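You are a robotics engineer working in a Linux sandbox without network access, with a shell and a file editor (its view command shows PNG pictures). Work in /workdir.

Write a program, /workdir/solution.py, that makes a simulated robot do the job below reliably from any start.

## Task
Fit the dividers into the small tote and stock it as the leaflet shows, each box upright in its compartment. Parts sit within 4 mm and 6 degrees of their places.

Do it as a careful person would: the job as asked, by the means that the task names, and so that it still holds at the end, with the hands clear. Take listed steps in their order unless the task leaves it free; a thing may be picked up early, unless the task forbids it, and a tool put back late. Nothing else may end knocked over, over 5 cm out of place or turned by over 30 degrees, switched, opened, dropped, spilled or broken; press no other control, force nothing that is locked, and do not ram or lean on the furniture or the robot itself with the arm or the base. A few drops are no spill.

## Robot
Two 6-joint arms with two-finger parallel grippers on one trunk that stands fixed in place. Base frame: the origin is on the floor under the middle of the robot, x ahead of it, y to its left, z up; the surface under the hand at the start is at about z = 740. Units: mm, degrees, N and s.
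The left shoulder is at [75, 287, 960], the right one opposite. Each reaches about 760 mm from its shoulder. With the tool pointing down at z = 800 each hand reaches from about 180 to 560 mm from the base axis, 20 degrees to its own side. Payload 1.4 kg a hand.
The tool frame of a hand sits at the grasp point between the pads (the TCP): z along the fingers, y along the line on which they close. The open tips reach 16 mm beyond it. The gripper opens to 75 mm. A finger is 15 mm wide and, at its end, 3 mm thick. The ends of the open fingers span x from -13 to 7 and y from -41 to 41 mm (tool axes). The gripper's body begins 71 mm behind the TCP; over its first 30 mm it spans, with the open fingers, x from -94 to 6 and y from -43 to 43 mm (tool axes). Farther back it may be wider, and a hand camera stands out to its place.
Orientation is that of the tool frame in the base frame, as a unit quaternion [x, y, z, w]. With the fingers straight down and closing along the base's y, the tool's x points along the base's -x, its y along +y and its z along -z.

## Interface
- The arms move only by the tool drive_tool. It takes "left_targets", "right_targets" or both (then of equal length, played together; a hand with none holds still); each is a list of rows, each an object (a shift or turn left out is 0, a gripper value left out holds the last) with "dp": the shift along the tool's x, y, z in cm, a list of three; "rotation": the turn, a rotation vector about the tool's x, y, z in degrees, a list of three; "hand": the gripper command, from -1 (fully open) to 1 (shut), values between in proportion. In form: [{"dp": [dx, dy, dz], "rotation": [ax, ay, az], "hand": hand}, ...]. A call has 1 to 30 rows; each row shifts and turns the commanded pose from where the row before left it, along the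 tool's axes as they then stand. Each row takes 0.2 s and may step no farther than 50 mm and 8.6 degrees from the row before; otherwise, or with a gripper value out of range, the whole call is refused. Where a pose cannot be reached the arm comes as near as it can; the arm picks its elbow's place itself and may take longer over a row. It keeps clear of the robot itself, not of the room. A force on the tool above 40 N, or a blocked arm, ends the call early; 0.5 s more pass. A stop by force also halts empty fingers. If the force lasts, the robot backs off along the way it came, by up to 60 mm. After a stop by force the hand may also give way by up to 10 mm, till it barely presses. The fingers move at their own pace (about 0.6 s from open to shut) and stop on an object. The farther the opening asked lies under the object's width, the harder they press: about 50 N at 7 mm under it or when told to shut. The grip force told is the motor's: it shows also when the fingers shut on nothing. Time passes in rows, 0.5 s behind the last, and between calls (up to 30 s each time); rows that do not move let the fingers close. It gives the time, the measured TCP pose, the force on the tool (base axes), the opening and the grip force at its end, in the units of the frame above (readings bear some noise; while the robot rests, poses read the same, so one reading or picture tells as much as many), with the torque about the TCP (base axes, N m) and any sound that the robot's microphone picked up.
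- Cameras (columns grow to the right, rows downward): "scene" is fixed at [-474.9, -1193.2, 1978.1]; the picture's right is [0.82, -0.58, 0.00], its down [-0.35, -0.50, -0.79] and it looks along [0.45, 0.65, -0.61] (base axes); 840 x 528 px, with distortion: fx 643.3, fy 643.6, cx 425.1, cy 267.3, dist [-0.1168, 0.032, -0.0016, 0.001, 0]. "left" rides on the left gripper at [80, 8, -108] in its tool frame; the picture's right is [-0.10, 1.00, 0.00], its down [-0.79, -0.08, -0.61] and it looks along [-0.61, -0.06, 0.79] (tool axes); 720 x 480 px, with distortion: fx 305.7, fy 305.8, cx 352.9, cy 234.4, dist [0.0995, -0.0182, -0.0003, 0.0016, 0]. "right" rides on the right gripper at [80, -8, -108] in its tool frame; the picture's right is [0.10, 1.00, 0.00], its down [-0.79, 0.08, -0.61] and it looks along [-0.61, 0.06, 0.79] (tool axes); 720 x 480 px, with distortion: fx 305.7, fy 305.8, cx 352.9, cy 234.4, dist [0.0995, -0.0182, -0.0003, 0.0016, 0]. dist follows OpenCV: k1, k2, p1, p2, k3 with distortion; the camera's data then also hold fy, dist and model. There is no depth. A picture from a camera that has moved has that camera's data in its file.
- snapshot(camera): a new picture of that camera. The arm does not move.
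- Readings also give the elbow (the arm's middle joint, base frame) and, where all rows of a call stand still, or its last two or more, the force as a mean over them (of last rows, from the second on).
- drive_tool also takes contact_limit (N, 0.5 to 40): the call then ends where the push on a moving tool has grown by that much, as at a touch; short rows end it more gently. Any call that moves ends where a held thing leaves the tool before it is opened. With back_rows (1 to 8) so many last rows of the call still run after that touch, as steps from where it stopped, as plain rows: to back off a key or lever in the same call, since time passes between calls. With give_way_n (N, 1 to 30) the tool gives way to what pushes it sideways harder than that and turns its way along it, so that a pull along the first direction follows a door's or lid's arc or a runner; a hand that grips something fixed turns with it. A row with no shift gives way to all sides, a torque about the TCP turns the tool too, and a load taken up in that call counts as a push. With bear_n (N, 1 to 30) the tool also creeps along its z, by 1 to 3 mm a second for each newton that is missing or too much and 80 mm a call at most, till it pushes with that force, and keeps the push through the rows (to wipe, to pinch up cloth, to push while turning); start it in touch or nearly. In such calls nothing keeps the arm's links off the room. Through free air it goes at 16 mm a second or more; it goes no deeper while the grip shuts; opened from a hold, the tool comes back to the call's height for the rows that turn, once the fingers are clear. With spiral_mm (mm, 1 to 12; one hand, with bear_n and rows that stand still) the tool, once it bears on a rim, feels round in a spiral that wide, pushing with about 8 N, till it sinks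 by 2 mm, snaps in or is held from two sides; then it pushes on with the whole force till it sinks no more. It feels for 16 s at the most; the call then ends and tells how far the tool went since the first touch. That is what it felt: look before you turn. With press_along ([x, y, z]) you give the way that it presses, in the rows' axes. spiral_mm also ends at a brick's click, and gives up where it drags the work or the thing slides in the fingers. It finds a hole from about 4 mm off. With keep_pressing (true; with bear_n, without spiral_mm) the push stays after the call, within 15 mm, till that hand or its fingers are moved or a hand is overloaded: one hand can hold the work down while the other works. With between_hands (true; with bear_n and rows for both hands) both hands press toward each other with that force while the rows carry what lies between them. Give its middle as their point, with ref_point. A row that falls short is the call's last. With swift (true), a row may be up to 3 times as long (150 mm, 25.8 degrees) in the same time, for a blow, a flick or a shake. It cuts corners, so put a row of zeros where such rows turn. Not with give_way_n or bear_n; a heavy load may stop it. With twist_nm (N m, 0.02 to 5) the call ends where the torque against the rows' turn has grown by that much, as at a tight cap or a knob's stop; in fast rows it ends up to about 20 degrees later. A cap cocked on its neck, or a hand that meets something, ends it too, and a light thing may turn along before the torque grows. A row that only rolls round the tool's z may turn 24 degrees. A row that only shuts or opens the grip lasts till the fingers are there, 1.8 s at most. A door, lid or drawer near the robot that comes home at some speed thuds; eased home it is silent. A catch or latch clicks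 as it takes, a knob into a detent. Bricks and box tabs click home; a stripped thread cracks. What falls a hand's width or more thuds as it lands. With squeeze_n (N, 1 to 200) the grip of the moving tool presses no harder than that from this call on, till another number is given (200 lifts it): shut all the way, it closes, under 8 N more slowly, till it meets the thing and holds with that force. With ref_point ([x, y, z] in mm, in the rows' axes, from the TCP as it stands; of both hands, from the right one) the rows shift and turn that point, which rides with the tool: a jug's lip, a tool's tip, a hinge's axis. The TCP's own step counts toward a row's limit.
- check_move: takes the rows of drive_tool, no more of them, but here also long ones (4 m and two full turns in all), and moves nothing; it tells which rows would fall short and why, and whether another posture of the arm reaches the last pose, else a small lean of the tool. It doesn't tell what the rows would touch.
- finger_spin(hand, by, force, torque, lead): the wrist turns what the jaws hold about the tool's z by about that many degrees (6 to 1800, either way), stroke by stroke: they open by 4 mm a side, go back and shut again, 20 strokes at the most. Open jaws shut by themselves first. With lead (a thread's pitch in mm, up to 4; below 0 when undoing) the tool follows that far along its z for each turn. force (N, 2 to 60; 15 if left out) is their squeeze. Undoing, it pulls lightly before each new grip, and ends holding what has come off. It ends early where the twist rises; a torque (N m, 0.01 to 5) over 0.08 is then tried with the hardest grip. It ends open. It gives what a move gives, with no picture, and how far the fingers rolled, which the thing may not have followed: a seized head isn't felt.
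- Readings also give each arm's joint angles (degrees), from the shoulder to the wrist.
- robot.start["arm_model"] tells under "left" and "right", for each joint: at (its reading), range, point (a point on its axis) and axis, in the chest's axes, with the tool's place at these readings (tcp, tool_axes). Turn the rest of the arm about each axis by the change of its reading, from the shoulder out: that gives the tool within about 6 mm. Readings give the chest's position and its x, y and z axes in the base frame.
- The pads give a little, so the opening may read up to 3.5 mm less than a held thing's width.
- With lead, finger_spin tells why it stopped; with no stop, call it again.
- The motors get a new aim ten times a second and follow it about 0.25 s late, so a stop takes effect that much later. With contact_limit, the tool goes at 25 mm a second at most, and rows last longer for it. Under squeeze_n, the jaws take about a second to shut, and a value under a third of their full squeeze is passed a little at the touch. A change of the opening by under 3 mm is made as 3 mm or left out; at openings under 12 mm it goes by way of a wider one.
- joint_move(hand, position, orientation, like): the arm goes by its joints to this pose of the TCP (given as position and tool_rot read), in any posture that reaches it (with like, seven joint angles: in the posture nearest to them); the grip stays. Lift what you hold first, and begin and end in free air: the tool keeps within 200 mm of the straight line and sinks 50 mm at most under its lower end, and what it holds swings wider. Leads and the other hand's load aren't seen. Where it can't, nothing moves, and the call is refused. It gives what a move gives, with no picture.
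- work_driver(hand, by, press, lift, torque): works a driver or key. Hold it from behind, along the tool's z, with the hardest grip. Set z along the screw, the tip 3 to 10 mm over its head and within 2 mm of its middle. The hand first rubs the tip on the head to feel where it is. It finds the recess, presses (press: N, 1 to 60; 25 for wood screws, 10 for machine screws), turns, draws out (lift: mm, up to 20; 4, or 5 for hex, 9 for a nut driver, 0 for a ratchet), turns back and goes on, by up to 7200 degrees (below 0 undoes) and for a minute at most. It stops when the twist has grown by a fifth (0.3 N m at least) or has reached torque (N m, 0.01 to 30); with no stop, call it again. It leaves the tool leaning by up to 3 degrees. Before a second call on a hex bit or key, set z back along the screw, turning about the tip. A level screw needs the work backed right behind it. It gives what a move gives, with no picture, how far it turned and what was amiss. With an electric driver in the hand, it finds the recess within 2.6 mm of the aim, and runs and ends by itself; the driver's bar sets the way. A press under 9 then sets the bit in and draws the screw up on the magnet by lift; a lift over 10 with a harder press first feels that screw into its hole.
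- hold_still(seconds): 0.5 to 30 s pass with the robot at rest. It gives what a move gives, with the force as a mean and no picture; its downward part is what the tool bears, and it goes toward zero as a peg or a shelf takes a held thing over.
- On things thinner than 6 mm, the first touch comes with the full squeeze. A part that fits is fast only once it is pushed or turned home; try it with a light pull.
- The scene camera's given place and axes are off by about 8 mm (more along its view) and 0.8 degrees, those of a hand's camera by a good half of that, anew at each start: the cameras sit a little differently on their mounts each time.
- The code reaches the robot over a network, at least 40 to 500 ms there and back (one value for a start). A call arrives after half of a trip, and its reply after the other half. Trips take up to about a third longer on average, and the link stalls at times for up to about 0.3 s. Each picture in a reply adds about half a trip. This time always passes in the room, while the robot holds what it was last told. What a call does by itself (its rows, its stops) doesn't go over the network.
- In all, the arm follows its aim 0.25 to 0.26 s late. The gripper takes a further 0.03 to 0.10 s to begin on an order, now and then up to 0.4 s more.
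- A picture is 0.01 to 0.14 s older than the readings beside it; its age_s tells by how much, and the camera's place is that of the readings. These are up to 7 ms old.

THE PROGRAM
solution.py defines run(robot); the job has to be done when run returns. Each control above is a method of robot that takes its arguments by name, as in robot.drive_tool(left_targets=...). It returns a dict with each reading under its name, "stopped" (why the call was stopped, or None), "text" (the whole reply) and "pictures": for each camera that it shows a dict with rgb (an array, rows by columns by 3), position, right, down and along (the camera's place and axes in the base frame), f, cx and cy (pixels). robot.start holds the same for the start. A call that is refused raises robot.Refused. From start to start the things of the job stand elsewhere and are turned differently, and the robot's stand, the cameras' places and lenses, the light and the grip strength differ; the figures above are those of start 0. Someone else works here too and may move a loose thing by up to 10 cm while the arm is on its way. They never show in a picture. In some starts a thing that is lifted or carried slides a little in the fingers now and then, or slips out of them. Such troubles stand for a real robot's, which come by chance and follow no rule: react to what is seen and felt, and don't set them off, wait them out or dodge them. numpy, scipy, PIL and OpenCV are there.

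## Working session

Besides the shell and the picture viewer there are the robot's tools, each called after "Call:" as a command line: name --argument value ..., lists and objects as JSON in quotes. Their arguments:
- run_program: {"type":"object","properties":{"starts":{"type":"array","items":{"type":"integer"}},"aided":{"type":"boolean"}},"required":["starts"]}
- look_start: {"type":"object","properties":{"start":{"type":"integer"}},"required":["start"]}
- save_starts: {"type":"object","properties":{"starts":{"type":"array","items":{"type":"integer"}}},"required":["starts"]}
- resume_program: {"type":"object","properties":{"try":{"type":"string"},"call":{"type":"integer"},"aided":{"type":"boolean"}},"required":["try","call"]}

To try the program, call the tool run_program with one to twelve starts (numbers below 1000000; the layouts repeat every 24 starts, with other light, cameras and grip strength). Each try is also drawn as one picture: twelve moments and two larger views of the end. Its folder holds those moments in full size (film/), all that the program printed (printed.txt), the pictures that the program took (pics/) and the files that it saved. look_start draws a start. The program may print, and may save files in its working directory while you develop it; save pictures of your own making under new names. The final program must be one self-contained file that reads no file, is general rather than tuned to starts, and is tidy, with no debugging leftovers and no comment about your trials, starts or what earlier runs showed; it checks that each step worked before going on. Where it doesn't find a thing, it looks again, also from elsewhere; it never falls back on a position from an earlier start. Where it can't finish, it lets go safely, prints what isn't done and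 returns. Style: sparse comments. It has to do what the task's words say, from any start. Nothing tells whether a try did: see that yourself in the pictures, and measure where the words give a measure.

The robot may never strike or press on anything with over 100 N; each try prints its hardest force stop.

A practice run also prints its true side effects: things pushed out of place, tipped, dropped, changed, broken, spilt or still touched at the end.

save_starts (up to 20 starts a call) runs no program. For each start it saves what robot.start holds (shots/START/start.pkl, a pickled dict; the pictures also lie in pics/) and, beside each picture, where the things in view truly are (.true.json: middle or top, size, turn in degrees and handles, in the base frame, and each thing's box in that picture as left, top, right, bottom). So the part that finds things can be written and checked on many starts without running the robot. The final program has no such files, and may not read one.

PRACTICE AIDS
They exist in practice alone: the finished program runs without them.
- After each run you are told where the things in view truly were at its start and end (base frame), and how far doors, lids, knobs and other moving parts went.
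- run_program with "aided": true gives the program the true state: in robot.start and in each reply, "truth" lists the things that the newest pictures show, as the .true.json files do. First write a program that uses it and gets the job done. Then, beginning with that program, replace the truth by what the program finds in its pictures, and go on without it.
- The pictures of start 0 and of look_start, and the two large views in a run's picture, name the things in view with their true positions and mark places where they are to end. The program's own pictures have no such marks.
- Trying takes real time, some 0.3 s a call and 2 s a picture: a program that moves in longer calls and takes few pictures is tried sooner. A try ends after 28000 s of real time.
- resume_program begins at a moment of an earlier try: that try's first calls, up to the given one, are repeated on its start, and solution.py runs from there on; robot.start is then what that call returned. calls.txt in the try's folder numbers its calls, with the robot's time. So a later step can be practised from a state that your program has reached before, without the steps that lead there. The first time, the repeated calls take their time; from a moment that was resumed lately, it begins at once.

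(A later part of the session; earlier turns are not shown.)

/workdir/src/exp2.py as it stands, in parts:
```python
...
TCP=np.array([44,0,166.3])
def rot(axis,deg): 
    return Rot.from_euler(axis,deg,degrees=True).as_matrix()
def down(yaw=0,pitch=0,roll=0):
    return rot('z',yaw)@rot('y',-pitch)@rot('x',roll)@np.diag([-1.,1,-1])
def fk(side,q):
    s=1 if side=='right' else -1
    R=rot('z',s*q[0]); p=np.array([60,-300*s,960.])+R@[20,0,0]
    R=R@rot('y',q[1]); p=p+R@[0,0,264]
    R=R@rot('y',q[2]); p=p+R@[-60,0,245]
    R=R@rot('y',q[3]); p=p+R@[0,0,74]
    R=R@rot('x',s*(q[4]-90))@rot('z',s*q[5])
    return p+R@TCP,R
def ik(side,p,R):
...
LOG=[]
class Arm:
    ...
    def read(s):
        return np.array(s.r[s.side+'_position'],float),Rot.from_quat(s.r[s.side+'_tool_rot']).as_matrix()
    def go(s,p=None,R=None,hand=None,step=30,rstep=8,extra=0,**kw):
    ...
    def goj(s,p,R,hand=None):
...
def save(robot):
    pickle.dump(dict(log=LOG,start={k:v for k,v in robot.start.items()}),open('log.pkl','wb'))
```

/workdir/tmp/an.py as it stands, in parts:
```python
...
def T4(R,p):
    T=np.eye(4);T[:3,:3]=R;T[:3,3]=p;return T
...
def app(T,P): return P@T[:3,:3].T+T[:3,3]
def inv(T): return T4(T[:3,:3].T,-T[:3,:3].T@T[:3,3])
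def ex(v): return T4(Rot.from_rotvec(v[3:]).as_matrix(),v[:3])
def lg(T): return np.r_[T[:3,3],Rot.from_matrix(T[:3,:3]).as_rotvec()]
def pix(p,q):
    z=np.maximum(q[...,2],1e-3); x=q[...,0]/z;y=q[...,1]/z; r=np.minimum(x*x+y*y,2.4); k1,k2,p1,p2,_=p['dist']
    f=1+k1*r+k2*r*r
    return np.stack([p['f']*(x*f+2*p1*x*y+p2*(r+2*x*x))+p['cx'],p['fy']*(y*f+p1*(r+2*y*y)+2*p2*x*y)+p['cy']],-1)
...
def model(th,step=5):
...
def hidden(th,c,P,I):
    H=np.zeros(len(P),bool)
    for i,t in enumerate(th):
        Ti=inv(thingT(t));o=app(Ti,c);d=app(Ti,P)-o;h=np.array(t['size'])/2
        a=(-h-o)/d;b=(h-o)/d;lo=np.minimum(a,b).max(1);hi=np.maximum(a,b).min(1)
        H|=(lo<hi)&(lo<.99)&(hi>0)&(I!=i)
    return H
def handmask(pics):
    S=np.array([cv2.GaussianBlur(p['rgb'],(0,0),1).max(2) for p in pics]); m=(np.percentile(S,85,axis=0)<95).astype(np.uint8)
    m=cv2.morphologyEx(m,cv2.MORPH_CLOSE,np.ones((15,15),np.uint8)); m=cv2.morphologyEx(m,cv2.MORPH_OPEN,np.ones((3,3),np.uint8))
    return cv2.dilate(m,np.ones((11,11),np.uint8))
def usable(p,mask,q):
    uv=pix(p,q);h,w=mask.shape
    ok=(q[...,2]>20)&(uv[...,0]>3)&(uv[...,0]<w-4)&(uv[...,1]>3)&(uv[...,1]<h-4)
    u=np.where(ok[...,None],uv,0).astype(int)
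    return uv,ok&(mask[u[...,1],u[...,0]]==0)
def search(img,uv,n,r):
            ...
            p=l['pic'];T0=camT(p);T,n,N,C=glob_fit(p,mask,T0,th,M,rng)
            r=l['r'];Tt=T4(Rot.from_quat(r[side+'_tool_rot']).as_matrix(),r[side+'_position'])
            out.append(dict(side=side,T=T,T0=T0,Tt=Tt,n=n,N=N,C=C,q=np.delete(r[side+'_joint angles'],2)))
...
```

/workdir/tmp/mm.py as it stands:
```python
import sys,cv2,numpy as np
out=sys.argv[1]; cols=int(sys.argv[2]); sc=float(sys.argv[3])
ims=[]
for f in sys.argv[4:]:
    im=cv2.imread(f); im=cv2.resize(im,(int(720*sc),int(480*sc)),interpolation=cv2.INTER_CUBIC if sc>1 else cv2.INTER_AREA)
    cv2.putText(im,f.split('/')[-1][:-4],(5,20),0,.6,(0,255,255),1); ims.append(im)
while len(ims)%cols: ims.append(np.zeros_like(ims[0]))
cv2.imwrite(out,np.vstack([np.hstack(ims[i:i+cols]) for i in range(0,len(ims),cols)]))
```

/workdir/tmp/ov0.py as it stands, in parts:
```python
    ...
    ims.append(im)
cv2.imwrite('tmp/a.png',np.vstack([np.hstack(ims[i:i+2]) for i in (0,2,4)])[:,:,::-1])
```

```bash
cd /workdir; cat > tmp/an3.py <<'E'
from an import *
from scipy.optimize import least_squares
def chain(side,q,dl=np.zeros(6)):
    s=1 if side=='right' else -1
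    R=rot('z',s*q[0]); p0=np.array([60,-300*s,960.]); p=p0+R@[20+dl[0],0,0]; O=[p0];A=[np.array([0,0,s])]
    O+=[p];A+=[R[:,1]];R=R@rot('y',q[1]); p=p+R@[0,0,264+dl[1]]
    O+=[p];A+=[R[:,1]];R=R@rot('y',q[2]); p=p+R@[-60,dl[4],245+dl[2]]
    O+=[p];A+=[R[:,1]];R=R@rot('y',q[3]); p=p+R@[0,0,74+dl[3]]
    O+=[p,p];A+=[R[:,0]*s];R=R@rot('x',s*(q[4]-90));A+=[R[:,2]*s];R=R@rot('z',s*q[5])
    return T4(R,p+R@TCP),np.array(O),np.array(A)
def torque(side,q):
    T,O,A=chain(side,q)
    M=[(1,1.3,(O[1]+O[2])/2),(2,1.0,(O[2]+O[3])/2),(3,.45,(O[3]+O[4])/2),(4,.35,O[4]),(5,.7,O[4]+T[:3,:3]@[8,0,70])]
    return np.array([sum(m*np.cross(c-O[j],[0,0,-9.81e-3])@A[j] for k,m,c in M if k>=j) for j in range(6)])
def load(run,side):
    out=[o for o in pickle.load(open(f'tmp/fit_{run}.pkl','rb')) if o['side']==side]
    d=pickle.load(open(f'runs/{run}/log.pkl','rb'));L=d['log']
    G=[L[i-1] for i,l in enumerate(L) if l['kind']=='snap' and l['cam']==side]
    C=np.mean([lg(inv(o['Tt'])@o['T0']) for o in out],0);C=ex(C)
    for o,g in zip(out,G):
        Tt=o['T0']@inv(C);o['q']=ik(side,o['Tt'][:3,3],Tt[:3,:3]);o['tau']=torque(side,o['q']);o['lag']=ik(side,g['p'],g['R'])-o['q']
    return [o for o in out if o['n']>.85*o['N'] and o['N']>150],C
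if __name__=='__main__':
  for run in ('006_start7','006_start5','006_start12'):
    for side in('right','left'):
        out,C=load(run,side)
        print(run,side,len(out))
        for name,use in [('off+cam','oc'),('+flex','ocf'),('+flex+base','ocfb'),('+flex+lash','ocfl'),('+flex+glash','ocfg'),('+flex+scale','ocfs'),('+flex+len','ocfd'),('all','ocfblsdg')]:
            pri=dict(o=[3]*6,c=[4,4,4,.01,.01,.01],f=[1]*6,b=[3,3,3,.01,.01,.01],l=[.5]*6,s=[.02]*6,d=[2]*6,g=[1]*6)
            sg=np.concatenate([pri[k] for k in use])
            def res(x,raw=False):
                P={k:np.zeros(6) for k in pri};P.update({k:x[6*i:6*i+6] for i,k in enumerate(use)});r=[]
                for o in out:
                    q=o['q']+P['o']+P['f']*o['tau']+P['l']*np.tanh(o['lag']/.2)+P['s']*(o['q']-[20,10,100,60,90,0])+P['g']*np.tanh(o['tau']/.05)
                    T=ex(P['b'])@chain(side,q,P['d'])[0]@C@ex(P['c']);v=lg(inv(T)@o['T']);r.append(np.r_[v[:3],np.degrees(v[3:])])
                r=np.array(r)
                return r if raw else np.r_[(r/([1]*3+[.3]*3)).ravel(),x/sg]
            x=least_squares(res,np.zeros(len(sg)),x_scale=sg,max_nfev=6).x
            print('  ',name,res(x,True).std(0),{k:x[6*i:6*i+6].round(2).tolist() for i,k in enumerate(use)} if name in('all','+flex+lash') else '')
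E
time python3 tmp/an3.py
```

```text
006_start7 right 35
   off+cam [1.35 1.89 1.39 0.34 0.26 0.27] 
   +flex [1.34 1.78 1.1  0.37 0.28 0.23] 
   +flex+base [0.79 0.65 0.69 0.17 0.2  0.13] 
   +flex+lash [1.34 1.77 1.12 0.36 0.26 0.22] {'o': [1.4, -2.21, 1.32, -2.8, 1.11, -3.86], 'c': [1.33, 9.18, 8.09, 0.0, -0.0, -0.01], 'f': [0.0, 0.15, 0.14, 0.48, 0.81, 0.7], 'l': [-0.1, -0.1, -0.03, -0.03, -0.01, -0.08]}
   +flex+glash [1.32 1.75 1.08 0.36 0.27 0.23] 
   +flex+scale [1.17 1.51 1.11 0.4  0.31 0.25] 
   +flex+len [1.36 1.69 1.06 0.34 0.27 0.2 ] 
   all [0.66 0.58 0.6  0.14 0.16 0.12] {'o': [-0.12, 0.65, 0.23, -1.95, 0.54, -4.76], 'c': [-0.08, 9.15, 10.98, 0.0, -0.0, -0.01], 'f': [0.0, -0.1, 0.0, 0.02, 0.01, -0.01], 'b': [3.08, 1.39, -3.25, 0.0, -0.02, 0.01], 'l': [-0.16, -0.06, -0.01, -0.0, -0.02, -0.04], 's': [-0.0, 0.0, -0.01, -0.01, 0.0, -0.0], 'd': [1.2, -0.12, -0.34, -0.1, -0.87, -0.0], 'g': [-0.0, 0.07, 0.03, 0.05, 0.19, -0.23]}
006_start7 left 36
   off+cam [1.02 1.46 0.94 0.14 0.2  0.25] 
   +flex [0.87 1.18 0.76 0.18 0.18 0.16] 
   +flex+base [0.64 0.94 0.57 0.11 0.13 0.12] 
   +flex+lash [0.79 0.97 0.63 0.17 0.15 0.13] {'o': [-0.31, -0.49, 0.68, 0.03, -0.35, 2.59], 'c': [4.81, 2.2, 0.01, 0.0, 0.0, -0.0], 'f': [0.0, 0.08, -0.07, 0.53, 0.65, 0.55], 'l': [-0.19, -0.01, -0.01, -0.04, -0.07, -0.09]}
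   +flex+glash [0.81 1.17 0.72 0.18 0.18 0.15] 
   +flex+scale [0.77 1.13 0.76 0.18 0.16 0.16] 
   +flex+len [0.72 1.09 0.79 0.15 0.17 0.15] 
   all [0.42 0.66 0.42 0.1  0.08 0.07] {'o': [-1.12, 0.49, -0.95, 0.2, -0.84, 2.46], 'c': [4.88, 1.34, 1.29, 0.0, 0.0, -0.0], 'f': [0.0, 0.05, 0.15, 0.15, 0.11, -0.0], 'b': [4.47, 4.36, 0.04, 0.0, -0.01, -0.01], 'l': [-0.19, -0.02, -0.01, -0.04, -0.06, -0.08], 's': [-0.0, -0.0, 0.0, 0.0, -0.0, 0.0], 'd': [0.32, -0.11, 0.43, -0.34, -0.32, 0.0], 'g': [0.0, 0.05, -0.11, 0.12, 0.06, -0.01]}
006_start5 right 36
   off+cam [1.67 1.27 0.9  0.19 0.27 0.34] 
   +flex [1.52 1.11 0.6  0.22 0.26 0.24] 
   +flex+base [1.44 1.01 0.58 0.18 0.24 0.2 ] 
   +flex+lash [1.49 0.97 0.61 0.21 0.24 0.18] {'o': [0.24, -0.36, -3.46, 0.44, 1.15, 2.09], 'c': [-7.35, -5.33, 1.82, -0.01, -0.0, 0.01], 'f': [0.0, 0.12, 0.63, 0.16, 0.62, 0.08], 'l': [-0.18, -0.06, 0.04, -0.03, -0.01, -0.06]}
   +flex+glash [1.52 1.11 0.61 0.22 0.26 0.24] 
   +flex+scale [1.42 1.1  0.6  0.22 0.25 0.25] 
   +flex+len [1.36 1.11 0.6  0.2  0.25 0.24] 
   all [1.26 0.99 0.59 0.16 0.2  0.14] {'o': [-0.65, 0.37, -1.59, -0.32, 0.71, 1.98], 'c': [-7.92, -6.06, 3.12, -0.0, -0.0, 0.01], 'f': [-0.0, 0.06, 0.43, 0.13, 0.18, 0.0], 'b': [4.54, -1.69, 0.89, -0.0, -0.01, 0.01], 'l': [-0.16, -0.07, 0.01, -0.01, -0.03, -0.05], 's': [-0.0, 0.0, 0.0, 0.01, -0.0, -0.0], 'd': [0.51, 0.92, 0.14, -1.7, -0.68, 0.0], 'g': [-0.0, 0.04, -0.18, 0.08, 0.1, -0.1]}
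006_start5 left 32
   off+cam [3.   3.96 3.71 0.36 0.38 0.33] 
   +flex [2.86 3.33 2.45 0.48 0.45 0.42] 
   +flex+base [1.49 1.66 1.31 0.3  0.31 0.28] 
   +flex+lash [2.66 2.99 2.33 0.48 0.38 0.44] {'o': [0.29, 3.64, -9.95, 4.62, 2.91, -3.12], 'c': [1.09, -1.35, -2.6, -0.0, 0.01, 0.01], 'f': [-0.0, -0.21, 1.32, -0.66, -1.29, 0.45], 'l': [-0.44, -0.06, 0.02, -0.21, -0.16, -0.06]}
   +flex+glash [2.87 3.33 2.41 0.47 0.44 0.41] 
   +flex+scale [2.13 2.77 2.12 0.52 0.45 0.5 ] 
   +flex+len [2.63 2.87 1.98 0.36 0.33 0.32] 
   all [1.26 1.51 1.21 0.29 0.27 0.23] {'o': [-1.2, -0.66, -1.8, 3.69, 2.98, -2.58], 'c': [-0.4, -0.09, -9.14, -0.0, 0.0, 0.0], 'f': [0.0, 0.02, 0.48, -0.18, 0.59, 0.03], 'b': [10.35, -1.23, 0.06, 0.0, -0.01, -0.03], 'l': [-0.29, -0.08, -0.04, 0.02, -0.12, 0.0], 's': [0.0, 0.0, 0.0, -0.01, -0.0, -0.0], 'd': [0.28, -2.51, 1.41, 0.2, 0.63, 0.0], 'g': [0.0, 0.37, -0.2, 0.02, -0.12, 0.52]}
006_start12 right 33
   off+cam [1.61 2.79 2.66 0.35 0.42 0.26] 
   +flex [1.52 2.33 1.78 0.38 0.4  0.26] 
   +flex+base [1.61 1.62 1.36 0.31 0.35 0.24] 
   +flex+lash [1.45 2.08 1.69 0.37 0.36 0.24] {'o': [0.4, 2.86, -7.54, 4.16, 1.7, 0.02], 'c': [-2.23, -8.14, 6.74, -0.01, 0.01, 0.01], 'f': [0.0, -0.17, 0.88, -0.63, -0.58, -0.67], 'l': [-0.31, -0.02, 0.07, -0.1, -0.08, -0.13]}
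   +flex+glash [1.47 2.31 1.76 0.38 0.4  0.27] 
   +flex+scale [1.39 1.86 1.57 0.4  0.4  0.31] 
   +flex+len [1.47 2.05 1.66 0.32 0.39 0.25] 
   all [1.41 1.37 1.21 0.26 0.27 0.26] {'o': [-1.19, 0.65, -2.78, 3.23, 1.7, -0.08], 'c': [-1.9, -7.61, 4.23, -0.0, 0.01, 0.01], 'f': [-0.0, 0.03, 0.44, -0.61, 0.03, -0.05], 'b': [7.07, 4.81, -3.39, 0.0, -0.01, 0.03], 'l': [-0.23, -0.03, -0.01, -0.08, -0.09, -0.12], 's': [-0.01, -0.01, 0.0, -0.0, -0.0, -0.0], 'd': [2.32, 0.41, 1.01, -4.43, 0.05, -0.0], 'g': [-0.0, 0.07, -0.31, 0.15, 0.09, -0.88]}
006_start12 left 31
   off+cam [3.93 4.35 2.92 0.53 0.54 0.41] 
   +flex [3.15 3.58 2.44 0.6  0.57 0.37] 
   +flex+base [1.46 1.31 1.75 0.26 0.25 0.24] 
   +flex+lash [3.01 3.39 2.39 0.58 0.56 0.4 ] {'o': [-1.88, 3.96, -9.47, 6.24, 0.53, -0.13], 'c': [0.36, -4.3, 16.28, -0.0, 0.01, 0.01], 'f': [0.0, -0.14, 1.12, 0.15, -1.59, -0.82], 'l': [-0.18, -0.17, 0.17, -0.02, -0.09, 0.15]}
   +flex+glash [3.05 3.53 2.44 0.61 0.55 0.45] 
   +flex+scale [2.67 3.5  2.15 0.58 0.56 0.43] 
   +flex+len [2.4  2.37 2.36 0.34 0.33 0.23] 
   all [1.09 1.31 1.29 0.23 0.26 0.16] {'o': [-1.73, 0.73, -2.14, 5.82, 1.28, 1.35], 'c': [-0.84, -1.45, 8.17, -0.0, 0.0, 0.0], 'f': [0.0, -0.13, 0.37, 0.03, 0.2, 0.02], 'b': [9.48, 3.59, -4.44, 0.0, 0.0, -0.03], 'l': [-0.17, -0.14, 0.04, -0.07, -0.07, 0.03], 's': [-0.01, 0.03, -0.0, -0.0, 0.01, -0.0], 'd': [2.67, -3.16, -1.56, 1.82, -1.27, -0.0], 'g': [0.0, 0.08, -0.24, 0.02, 0.18, 0.19]}
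real	0m31.807s
user	0m34.887s
sys	0m0.184s
```

```bash
cd /workdir; cat > tmp/ba.py <<'E'
from an import *
for run in sys.argv[1:]:
    d=pickle.load(open(f'runs/{run}/log.pkl','rb'));th=[dict(t) for t in d['start']['truth']];out=pickle.load(open(f'tmp/fit_{run}.pkl','rb'))
    S=[l for side in('right','left') for l in d['log'] if l['kind']=='snap' and l['cam']==side]
    masks={s:handmask([l['pic'] for l in S if l['cam']==s]) for s in('right','left')}
    th0=[dict(t) for t in th]
    K={s:np.zeros(6) for s in masks}
    def cam(l,k):
        p=dict(l['pic']);p['f']*=1+k[0];p['fy']*=1+k[0];p['cx']+=k[1];p['cy']+=k[2];p['dist']=p['dist']+[k[3],k[4],0,0,0];return p
    for it in range(8):
        P,D,I=model(th);no=3*len(th);n=no+12+6*len(S);H=np.zeros((n,n));g=np.zeros(n);E=[]
        for i,(l,o) in enumerate(zip(S,out)):
            p=cam(l,K[l['cam']]);T=o['T'];c=no+12+6*i;H[c:c+6,c:c+6]+=np.diag([1e-3]*3+[10]*3)
            q=app(inv(T),P);uv,ok=usable(p,masks[l['cam']],q);ok&=~hidden(th,T[:3,3],P,I)&(q[:,2]<650)
            q=q[ok];uv=uv[ok];t=pix(p,q+D[ok]@T[:3,:3]*.1)-uv;t/=np.linalg.norm(t,axis=1)[:,None];nn=np.stack([t[:,1],-t[:,0]],1)
            off,gg,pr=search(p['rgb'].astype(np.float32),uv,nn,3);off=off-K[l['cam']][5]
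            s=.7 if it<3 else .4
            k=np.argmax(np.sqrt(gg)/(1+(off/s)**2),1);e=off[np.arange(len(k)),k];w=1/(1+(e/s)**2)**2*(abs(e)<100)
            G=np.stack([((pix(p,q+a*.01)-uv)*nn).sum(1)/.01 for a in np.eye(3)],1);Gw=G@T[:3,:3].T
            J=np.zeros((len(q),no+12+6));J[:,-6:-3]=-G;J[:,-3:]=-np.cross(q,G)
            cs=np.array([t['centre'] for t in th])[I[ok]];r=np.arange(len(q))
            J[r,3*I[ok]]=Gw[:,0];J[r,3*I[ok]+1]=Gw[:,1];J[r,3*I[ok]+2]=np.cross(P[ok]-cs,Gw)[:,2]
            b=no+6*(l['cam']=='left')
            for j in range(5): J[:,b+j]=((pix(cam(l,K[l['cam']]+np.eye(6)[j]*1e-4),q)-uv)*nn).sum(1)/1e-4
            J[:,b+5]=1
            idx=np.r_[:no+12,c:c+6];H[np.ix_(idx,idx)]+=J.T@(J*w[:,None])/.3**2;g[idx]+=J.T@(w*np.where(w>0,e,0))/.3**2
            E.append(e[abs(e)<1]);o['n']=(abs(e)<1).sum();o['N']=len(e)
        for i,(t,t0) in enumerate(zip(th,th0)):
            w=np.array([.3,.3,.005])**-2;H[3*i:3*i+3,3*i:3*i+3]+=np.diag(w);g[3*i:3*i+3]+=w*np.r_[np.subtract(t0['centre'],t['centre'])[:2],np.radians(t0['yaw']-t['yaw'])]
        H[no:no+12,no:no+12]+=np.diag([1e4,.1,.1,1e4,1e4,1]*2)*(1 if it>2 else 1e8)
        x=np.linalg.solve(H,g)
        for i,t in enumerate(th): t['centre']=np.array(t['centre'])+[x[3*i],x[3*i+1],0];t['yaw']+=np.degrees(x[3*i+2])
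        K['right']+=x[no:no+6];K['left']+=x[no+6:no+12]
        for i,o in enumerate(out): o['T']=o['T']@ex(x[no+12+6*i:no+18+6*i])
        if it in(2,7): print(run,it,np.concatenate(E).std().round(3),{k:v.round(4).tolist() for k,v in K.items()})
    print([ (np.subtract(t['centre'],t0['centre'])[:2].round(1).tolist(),round(float(t['yaw']-t0['yaw']),1)) for t,t0 in zip(th,th0)])
    pickle.dump(out,open(f'tmp/fit_{run}.pkl','wb'));pickle.dump((th,K),open(f'tmp/th_{run}.pkl','wb'))
E
python3 tmp/ba.py 006_start7 006_start5 006_start12; python3 tmp/an3.py | grep -v 'scale\|len \|glash\|+flex \['
```

```text
006_start7 2 0.173 {'right': [0.0, -0.0, -0.0, -0.0, -0.0, 0.0], 'left': [0.0, -0.0, -0.0, -0.0, -0.0, -0.0002]}
006_start7 7 0.165 {'right': [0.001, -0.1208, -0.3196, -0.0004, 0.0001, -0.0097], 'left': [0.0013, -0.2816, -0.1518, -0.0001, -0.0002, -0.0724]}
[([-0.0, 0.2], -0.3), ([-0.1, 0.0], -0.1), ([-0.2, 0.4], -0.1), ([0.1, 0.5], -0.0), ([0.2, 0.6], -0.0), ([0.4, 0.7], -0.0), ([-0.0, -0.2], 0.0), ([-0.5, 1.0], -0.2), ([-0.2, -0.7], -0.4), ([-0.3, -0.6], -0.4), ([0.2, -0.8], -0.2), ([0.2, -0.6], -0.2), ([-0.6, 0.7], 0.4), ([0.4, -0.6], 0.3), ([0.1, -0.3], -0.0), ([0.2, -0.5], -0.2)]
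006_start5 2 0.248 {'right': [0.0, -0.0, -0.0, 0.0, 0.0, -0.0002], 'left': [-0.0, -0.0, -0.0, 0.0, 0.0, -0.0001]}
006_start5 7 0.223 {'right': [0.0006, -0.2261, -0.6512, -0.0011, 0.0007, -0.0994], 'left': [0.0005, -0.3248, -0.4434, -0.0012, 0.0008, -0.0482]}
[([-0.5, 0.7], 0.3), ([-0.5, -0.4], 0.4), ([-0.1, -0.4], 0.4), ([-0.2, 0.9], -0.2), ([0.7, 1.2], -0.2), ([0.6, 0.5], -0.2), ([-0.4, -0.7], -0.1), ([-0.2, 0.5], 0.3), ([0.5, -1.0], -0.2), ([0.1, -0.4], -0.2), ([0.6, 0.1], 0.2), ([0.2, -0.9], 0.2), ([-0.3, 1.0], 0.2), ([-0.4, -0.2], -0.2), ([-0.3, -0.4], -0.0), ([0.4, -0.7], 0.0)]
006_start12 2 0.247 {'right': [0.0, -0.0001, -0.0, 0.0, 0.0, -0.0003], 'left': [0.0, -0.0, 0.0, 0.0, -0.0, -0.0001]}
006_start12 7 0.216 {'right': [-0.0001, -0.511, -0.6557, -0.0, -0.0002, -0.119], 'left': [0.0021, -0.3437, -0.2351, 0.0, 0.0003, -0.0542]}
[([0.1, -0.1], -0.0), ([-0.3, -0.3], 0.4), ([-0.1, -0.2], 0.4), ([0.1, 0.7], -0.5), ([0.3, 0.9], -0.5), ([0.5, 1.0], -0.5), ([-0.4, -0.4], 0.4), ([0.1, 1.0], 0.4), ([0.4, -0.6], 0.0), ([-0.4, -0.5], 0.2), ([-0.1, 0.3], -0.3), ([0.8, -0.9], 0.2), ([-0.3, 0.6], 0.1), ([-0.4, -0.1], 0.4), ([-0.4, -0.6], 0.5), ([0.2, -0.6], 0.1)]
006_start7 right 35
   off+cam [1.24 1.97 1.62 0.34 0.26 0.29] 
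   +flex+base [0.69 0.36 0.71 0.14 0.19 0.12] 
   +flex+lash [1.23 1.8  1.32 0.37 0.27 0.22] {'o': [1.45, -2.06, 1.25, -2.72, 1.16, -3.71], 'c': [1.71, 8.68, 7.55, 0.0, -0.0, -0.01], 'f': [0.0, 0.15, 0.12, 0.6, 0.98, 0.85], 'l': [-0.1, -0.1, -0.05, -0.04, -0.01, -0.09]}
   all [0.55 0.32 0.61 0.1  0.15 0.12] {'o': [-0.2, 1.08, -0.1, -2.43, 0.54, -4.79], 'c': [0.06, 8.48, 10.84, 0.0, -0.0, -0.01], 'f': [0.0, -0.1, 0.06, 0.38, 0.13, -0.01], 'b': [2.96, 0.83, -1.36, -0.0, -0.02, 0.01], 'l': [-0.16, -0.06, -0.02, -0.01, -0.02, -0.05], 's': [-0.01, 0.0, -0.0, 0.0, 0.0, -0.0], 'd': [-0.02, -0.38, 0.3, -0.93, -0.23, 0.0], 'g': [0.0, 0.12, -0.01, 0.03, 0.17, -0.19]}
006_start7 left 36
   off+cam [1.12 1.55 0.98 0.15 0.22 0.25] 
   +flex+base [0.56 0.89 0.56 0.1  0.13 0.13] 
   +flex+lash [0.95 1.03 0.69 0.16 0.18 0.13] {'o': [-0.3, -0.86, 1.38, -0.26, -0.28, 2.52], 'c': [4.83, 2.36, -0.52, 0.0, 0.0, -0.0], 'f': [0.0, 0.1, -0.13, 0.54, 0.54, 0.79], 'l': [-0.18, -0.01, -0.01, -0.03, -0.07, -0.08]}
   all [0.36 0.62 0.33 0.09 0.09 0.07] {'o': [-1.24, -0.18, -0.39, 0.19, -0.82, 2.5], 'c': [4.84, 1.93, 0.26, 0.0, 0.0, -0.0], 'f': [-0.0, 0.1, 0.09, 0.23, 0.07, 0.0], 'b': [5.65, 5.35, -0.75, 0.0, -0.01, -0.01], 'l': [-0.19, -0.02, -0.01, -0.03, -0.06, -0.07], 's': [0.0, -0.0, 0.0, 0.0, -0.0, 0.0], 'd': [0.48, -0.15, 0.38, 1.23, -0.27, 0.0], 'g': [-0.0, -0.02, -0.04, 0.12, 0.08, 0.06]}
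006_start5 right 36
   off+cam [0.91 0.95 0.79 0.15 0.17 0.27] 
   +flex+base [0.8  0.63 0.59 0.11 0.13 0.15] 
   +flex+lash [0.77 0.6  0.58 0.12 0.13 0.15] {'o': [0.22, -0.44, -1.17, 0.08, 1.01, 1.81], 'c': [-8.04, -5.42, 1.48, -0.0, -0.0, 0.01], 'f': [0.0, 0.09, 0.26, 0.39, 0.63, 0.71], 'l': [-0.19, -0.04, 0.0, -0.02, -0.01, -0.03]}
   all [0.68 0.47 0.49 0.08 0.07 0.07] {'o': [-0.46, 0.01, -0.62, -0.05, 0.64, 1.86], 'c': [-8.2, -5.6, 1.87, -0.0, -0.0, 0.01], 'f': [-0.0, 0.07, 0.17, 0.32, 0.22, 0.02], 'b': [4.18, -2.29, 0.29, -0.0, -0.01, 0.01], 'l': [-0.18, -0.05, -0.01, -0.01, -0.03, -0.02], 's': [-0.0, -0.0, 0.0, 0.0, 0.0, -0.0], 'd': [-0.27, 0.16, 0.13, 0.45, -0.94, -0.0], 'g': [0.0, 0.0, -0.07, 0.08, 0.12, 0.23]}
006_start5 left 31
   off+cam [2.69 3.07 3.42 0.23 0.29 0.22] 
   +flex+base [0.84 0.71 1.   0.17 0.24 0.18] 
   +flex+lash [2.32 2.29 2.09 0.35 0.34 0.33] {'o': [0.4, 3.55, -9.16, 4.86, 3.13, -2.93], 'c': [1.11, -1.25, -3.06, 0.0, 0.01, 0.01], 'f': [-0.0, -0.19, 1.12, -0.53, -1.02, -0.1], 'l': [-0.37, -0.05, 0.07, -0.2, -0.08, -0.05]}
   all [0.56 0.59 0.74 0.17 0.18 0.14] {'o': [-0.91, -0.9, -1.42, 3.91, 3.1, -2.68], 'c': [0.13, -0.19, -9.22, -0.0, 0.0, 0.0], 'f': [0.0, 0.04, 0.33, -0.02, 0.4, 0.0], 'b': [8.23, -0.02, -0.39, 0.0, -0.0, -0.03], 'l': [-0.22, -0.08, -0.01, 0.01, -0.07, -0.04], 's': [-0.0, -0.0, 0.0, -0.01, -0.0, -0.0], 'd': [1.27, -1.9, 2.39, 0.38, 0.44, 0.0], 'g': [0.0, 0.47, -0.16, 0.08, -0.02, 0.04]}
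006_start12 right 35
   off+cam [1.7  2.1  2.47 0.25 0.39 0.22] 
   +flex+base [0.98 0.8  0.99 0.19 0.29 0.18] 
   +flex+lash [1.39 1.46 1.35 0.23 0.3  0.26] {'o': [0.18, 2.63, -4.75, 3.19, 1.47, -0.38], 'c': [-3.3, -6.33, 4.27, -0.01, 0.01, 0.01], 'f': [-0.0, -0.18, 0.53, -0.5, -1.23, -0.16], 'l': [-0.32, -0.04, 0.06, -0.07, -0.04, -0.12]}
   all [0.84 0.51 0.82 0.15 0.22 0.19] {'o': [-1.12, -0.08, -0.88, 2.88, 1.66, -0.15], 'c': [-2.25, -5.6, 0.04, -0.0, 0.01, 0.01], 'f': [0.0, 0.1, 0.08, -0.05, 0.03, -0.01], 'b': [7.03, 4.79, -2.01, 0.01, -0.01, 0.03], 'l': [-0.21, -0.04, -0.0, -0.07, -0.04, -0.06], 's': [-0.0, -0.02, 0.0, 0.0, 0.01, -0.0], 'd': [0.12, -0.45, -0.15, -0.28, 0.73, -0.0], 'g': [0.0, -0.01, -0.1, 0.13, 0.17, -0.25]}
006_start12 left 32
   off+cam [3.88 3.75 2.46 0.5  0.46 0.33] 
   +flex+base [1.01 1.01 1.06 0.19 0.15 0.12] 
   +flex+lash [3.05 2.99 1.85 0.49 0.5  0.31] {'o': [-1.81, 4.11, -8.27, 6.45, 0.72, 0.14], 'c': [-0.92, -5.45, 15.13, -0.0, 0.01, 0.01], 'f': [0.0, -0.13, 0.8, 0.51, -1.28, -1.06], 'l': [-0.18, -0.12, 0.16, -0.02, -0.05, 0.13]}
   all [0.72 0.91 0.8  0.18 0.12 0.11] {'o': [-1.67, 0.31, -0.8, 5.59, 1.3, 1.58], 'c': [-1.48, -3.0, 8.31, -0.0, 0.0, 0.0], 'f': [-0.0, -0.03, 0.06, 0.67, 0.32, 0.03], 'b': [9.32, 5.4, -2.81, 0.01, 0.0, -0.03], 'l': [-0.16, -0.1, 0.03, -0.03, -0.03, 0.0], 's': [-0.0, 0.01, 0.0, 0.0, 0.01, 0.0], 'd': [0.91, -2.43, -0.96, 1.86, -0.42, -0.0], 'g': [-0.0, 0.03, -0.09, 0.02, 0.1, 0.43]}
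```

```bash
cd /workdir; sed -i 's/^        print(s.side,.cmd.*$/        pass/' src/exp2.py; cat src/exp2.py > solution.py; cat >> solution.py <<'E'
def run(robot):
    R=Arm(robot,'right');L=Arm(robot,'left')
    def snap():
        R.r=robot.hold_still(seconds=.5); R.snap()
    try:
        L.goj([330,200,960],down(0))
        R.goj([330,-250,1000],down(60,20))
        R.goj([330,-40,1030],down(90,65)); snap()
        L.goj([330,200,960],down(-90)); snap()
        L.goj([330,200,960],down(-90),hand=1); L.go(extra=4); snap()
        L.goj([330,200,960],down(70),hand=-1); snap()
        L.goj([330,120,1000],down(0)); snap()
        L.goj([330,120,1000],down(-90)); snap()
        L.goj([330,150,900],down(0));
        R.goj([330,-100,1100],down(90,65)); snap()
        L.goj([250,400,960],down(0))
        R.goj([400,-132,930],down(0))
        for h in (-1,-.6,-.2,.2,.6,.9,1):
            R.go(hand=h,extra=4); print(h,R.r['right_opening']); snap()
    finally:
        save(robot)
E
```

```text
(no output)
```

Call:
run_program --starts '[7]'

```text
start 7: the program ran to its end; ended at 62 s after 48 calls; force stops 0; side effects: none; picture: runs/007_start7/film.png
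truly, at the start (base frame, mm): small tote middle [447.0, -132.0, 775.0], turned -92.0 degrees; long divider middle [238.0, -187.0, 776.0], turned -77.0 degrees; long divider middle [281.0, -177.0, 776.0], turned -77.0 degrees; short divider middle [468.0, 174.0, 776.0], turned -107.0 degrees; short divider middle [510.0, 161.0, 776.0], turned -107.0 degrees; short divider middle [552.0, 148.0, 776.0], turned -107.0 degrees; candle bulb box middle [339.0, -633.0, 788.0], turned 45.0 degrees; candle bulb box middle [260.0, 277.0, 788.0], turned -162.0 degrees; gauze box middle [405.0, -340.0, 787.0], turned -69.0 degrees; loose tea box middle [242.0, -429.0, 786.0], turned 35.0 degrees; hand cream box middle [697.0, -537.0, 784.0], turned 7.0 degrees; ear plug box middle [473.0, -535.0, 783.0], turned -95.0 degrees; loose tea box middle [355.0, 197.0, 786.0], turned -76.0 degrees; hand cream box middle [698.0, -456.0, 784.0], turned -103.0 degrees; ear plug box middle [514.0, -349.0, 783.0], turned 96.0 degrees; small battery box middle [392.0, -443.0, 782.0], turned 117.0 degrees
truly, at the end (base frame, mm): small tote middle [447.0, -132.0, 775.0], turned -92.0 degrees; long divider middle [238.0, -187.0, 776.0], turned -77.0 degrees; long divider middle [281.0, -177.0, 776.0], turned -77.0 degrees; short divider middle [468.0, 174.0, 776.0], turned -107.0 degrees; short divider middle [510.0, 161.0, 776.0], turned -107.0 degrees; short divider middle [552.0, 148.0, 776.0], turned -107.0 degrees; candle bulb box middle [339.0, -633.0, 788.0], turned 45.0 degrees; candle bulb box middle [260.0, 277.0, 788.0], turned -162.0 degrees; gauze box middle [405.0, -340.0, 787.0], turned -69.0 degrees; loose tea box middle [242.0, -429.0, 786.0], turned 35.0 degrees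; hand cream box middle [697.0, -537.0, 784.0], turned 7.0 degrees; ear plug box middle [473.0, -535.0, 783.0], turned -95.0 degrees; loose tea box middle [355.0, 197.0, 786.0], turned -76.0 degrees; hand cream box middle [698.0, -456.0, 784.0], turned -103.0 degrees; ear plug box middle [514.0, -349.0, 783.0], turned 96.0 degrees; small battery box middle [392.0, -443.0, 782.0], turned 117.0 degrees
-1 75.0
-0.6 60.0
-0.2 45.0
0.2 30.0
0.6 15.0
0.9 4.0
1 0.0
```

```bash
cd /workdir; cat > tmp/hand0.py <<'E'
from an3 import *
def calib(run,side):
    out,C=load(run,side)
    sg=np.r_[[3]*6,[6,6,9,.01,.01,.01],[.4]*6,[6,6,4,.01,.02,.02]]
    def tool(x,q): return ex(x[18:24])@chain(side,q+x[:6]+x[12:18]*torque(side,q))[0]
    def res(x):
        r=[]
        for o in out:
            v=lg(inv(tool(x,o['q'])@C@ex(x[6:12]))@o['T']);r.append(np.r_[v[:3],np.degrees(v[3:])/.3])
        return np.r_[np.ravel(r),x/sg]
    x=least_squares(res,np.zeros(24),x_scale=sg,max_nfev=6).x
    return (lambda r:tool(x,ik(side,np.array(r[side+'_position']),Rot.from_quat(r[side+'_tool_rot']).as_matrix()))),C@ex(x[6:12])
if __name__=='__main__':
    fr,Cr=calib('006_start7','right');fl,Cl=calib('006_start7','left');print(Cr,Cl)
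    d=pickle.load(open('runs/007_start7/log.pkl','rb'));S=[l for l in d['log'] if l['kind']=='snap']
    ims=[]
    for i,ax,off in ((0,0,0),(1,1,0),(2,1,0),(3,1,-40),(4,0,0),(6,0,0)):
        l=S[i];Tc=fr(l['r'])@Cr;Tl=fl(l['r']);sc=2
        z0=-190 if i<6 else -300
        u,v=np.meshgrid(np.arange(-140,130,1/sc),np.arange(z0,z0+240,1/sc));P=np.zeros(u.shape+(3,));P[...,ax]=u;P[...,2]=v;P[...,1-ax]=off
        uv=pix(l['pic'],app(inv(Tc)@Tl,P)).astype(np.float32);im=cv2.remap(l['pic']['rgb'],uv[...,0],uv[...,1],cv2.INTER_CUBIC)
        im=(255*np.clip(im/160,0,1)**.7).astype(np.uint8)
        for a in range(-140,130,20):
            cv2.putText(im,str(a),((a+140)*sc,10),0,.3,(255,255,0))
            for b in range(-300,50,20): cv2.circle(im,((a+140)*sc,(b-z0)*sc),1,(0,255,0) if a and b else (255,0,0),-1)
        for b in range(-300,50,20): cv2.putText(im,str(b),(0,(b-z0)*sc),0,.3,(255,255,0))
        print(i,app(inv(Tl),Tc[:3,3]))
        ims.append(im)
    cv2.imwrite('tmp/a.png',np.vstack([np.hstack(ims[i:i+3]) for i in (0,3)])[:,:,::-1])
E
python3 tmp/hand0.py; f=($(ls runs/007_start7/pics/*.png | grep -v 000_)); python3 tmp/mm.py tmp/b.png 3 .75 ${f[0]} ${f[1]} ${f[6]} ${f[8]} ${f[10]} ${f[12]}
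```

```text
[[   0.1    -0.79   -0.61   67.16]
 [   0.99    0.08    0.06   -6.55]
 [   0.01   -0.61    0.79 -101.29]
 [   0.      0.      0.      1.  ]] [[  -0.09   -0.79   -0.61   77.02]
 [   1.     -0.07   -0.06   12.27]
 [   0.     -0.61    0.79 -109.66]
 [   0.      0.      0.      1.  ]]
0 [   3.92 -357.52  -58.52]
1 [-360.47  -11.18  -61.3 ]
2 [-359.81   -7.32  -62.19]
3 [ 335.62 -118.14  -58.61]
4 [   5.5  -278.11  -17.55]
6 [   2.47 -366.5  -177.18]
```

View /workdir/tmp/a.png

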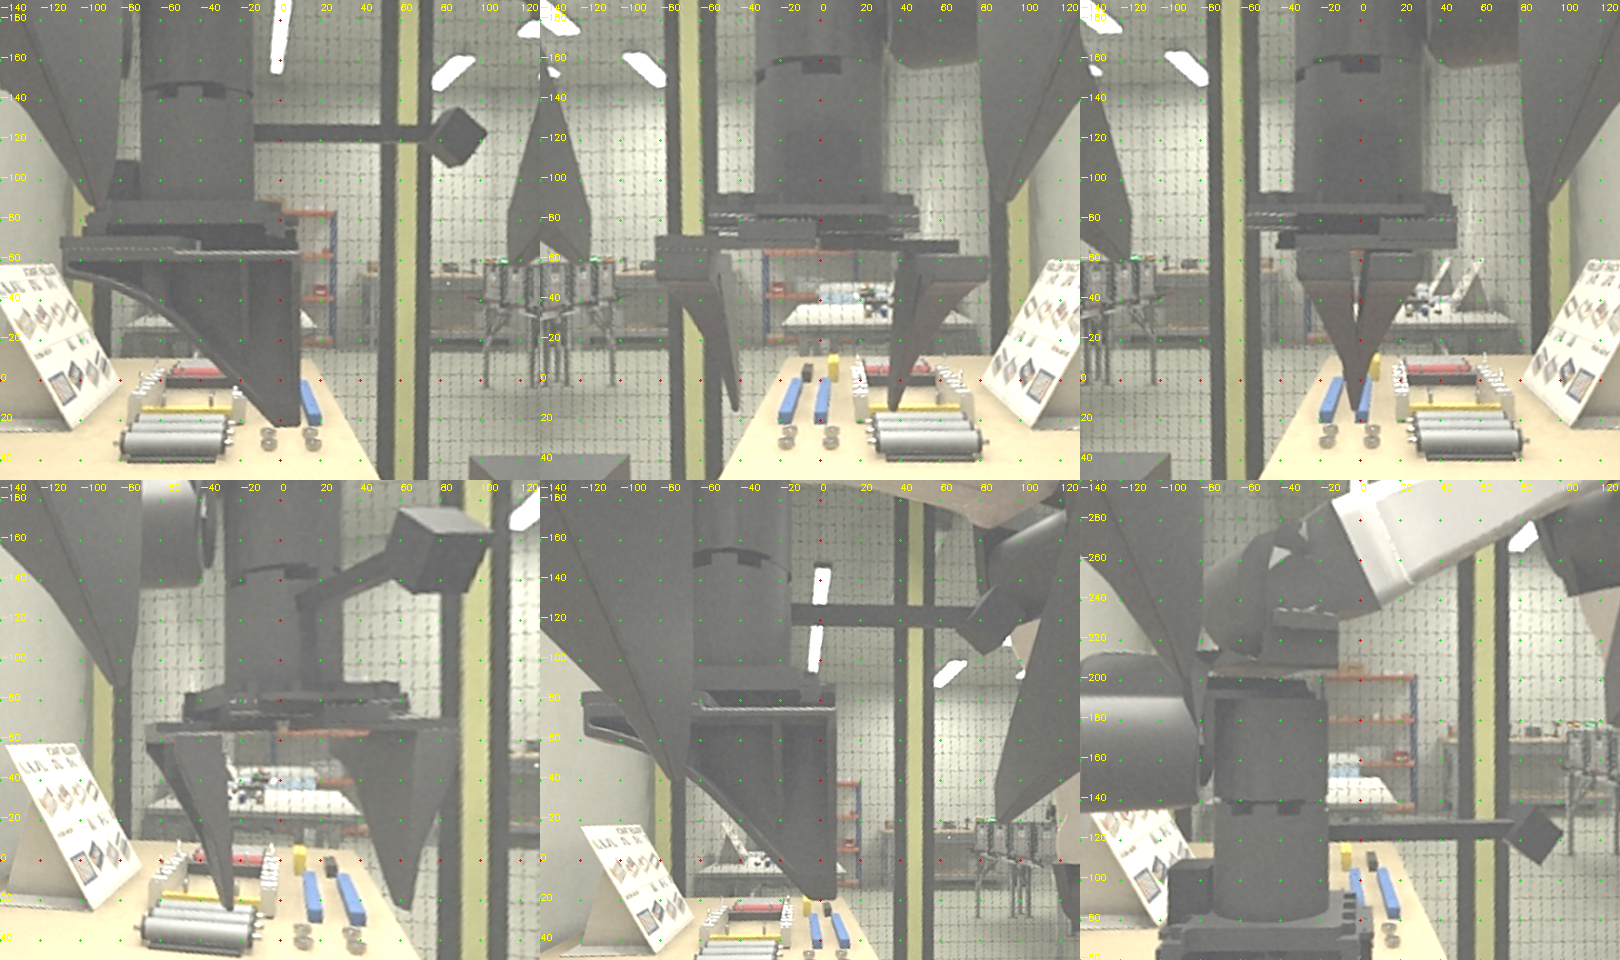

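View /workdir/tmp/b.png

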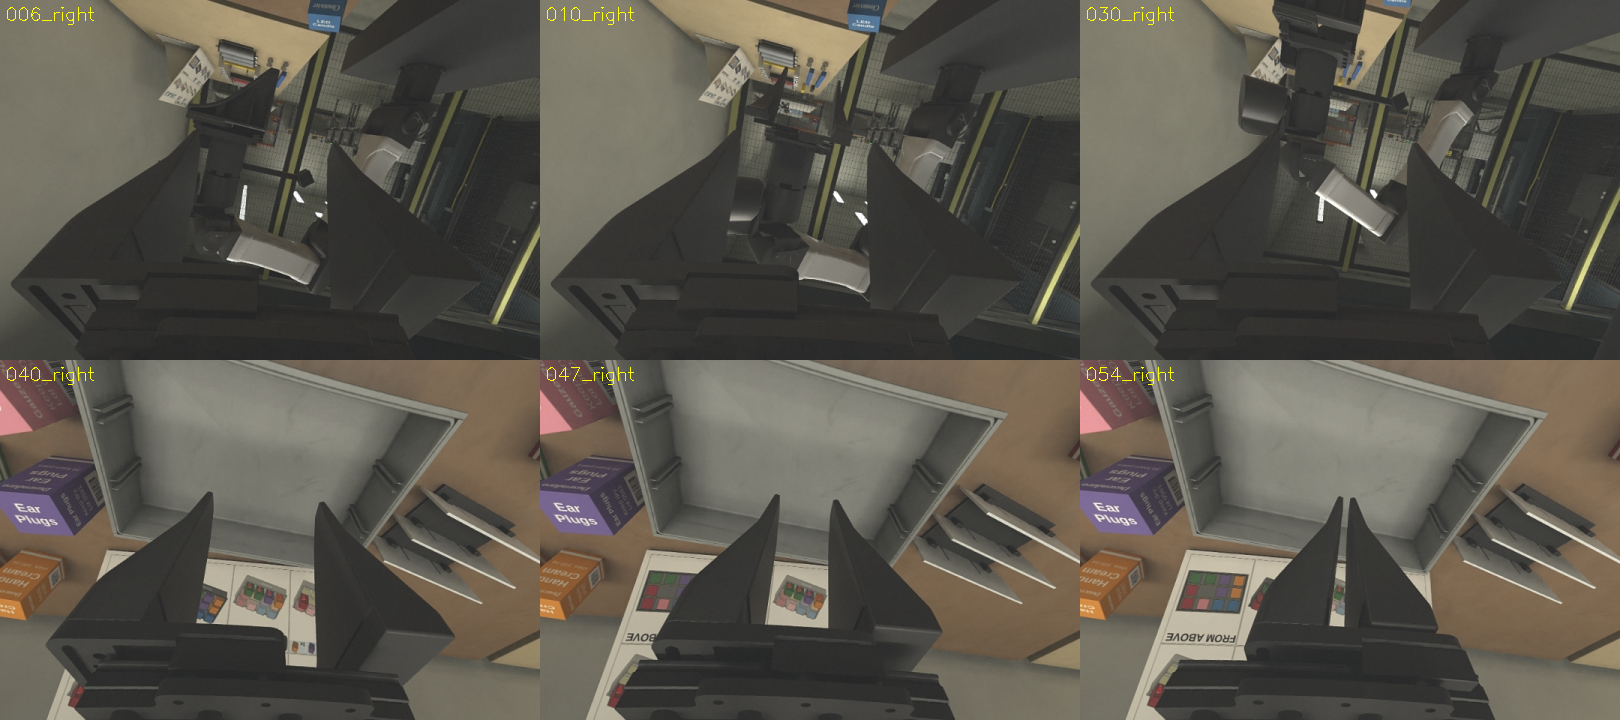

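```bash
cd /workdir; cat src/exp2.py > solution.py; cat >> solution.py <<'E'
def run(robot):
    R=Arm(robot,'right');L=Arm(robot,'left')
    def mark(t): LOG.append(dict(kind='mark',t=t))
    T=np.array([t for t in robot.start['truth'] if t['name']=='small tote'][0]['centre'])
    try:
        L.goj([200,560,1000],down(60))
        for p,Q in (([T[0]-20,T[1]-20,900],down(90,15)),):
            R.goj(p,Q); q0=ik('right',np.array(p),Q)
            for step in (.12,.4):
                mark('tri')
                n=int(2.4/step); a=0
                for s in [1]*n+[-1]*(2*n)+[1]*(n+n//2):
                    a+=s*step; R.go(*fk('right',q0+a*np.array([1,-1,1,-1,1,1])))
        mark('contact')
        R.goj([T[0]-20,T[1]-20,900],down(0,10),hand=1)
        R.go([T[0]-20,T[1]-20,790])
        for lim in (3,6,12):
            R.go(R.p+[0,0,-45],step=3,contact_limit=lim); print(lim,R.r['stopped'],R.r['right_position'],R.r['right_contact_force'])
            R.p,R.R=R.read()
            R.go(extra=2); print(R.r['right_position'],R.r['right_contact_force'])
            R.go(R.p+[0,0,30],step=5); print('up',R.p,R.r['right_position'],R.r['right_contact_force'])
            R.r=robot.joint_move(hand='right',position=[T[0]-20,T[1]-20,790],orientation=Rot.from_matrix(down(0,10)).as_quat().tolist()); R.p,R.R=np.array([T[0]-20,T[1]-20,790]),down(0,10)
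            print('jm',R.r['right_position'],R.r['right_contact_force'],R.r['time'])
        R.go([T[0]-20,T[1]-20,805])
        R.go([T[0]-125,T[1]-20,805],step=3); print('pull',R.r['stopped'],R.r['right_position'],R.r['right_contact_force'])
        R.go([T[0]-100,T[1]-20,805],step=3)
        R.go([T[0]-100,T[1]-20,900])
    finally:
        save(robot)
E
```

```text
(no output)
```

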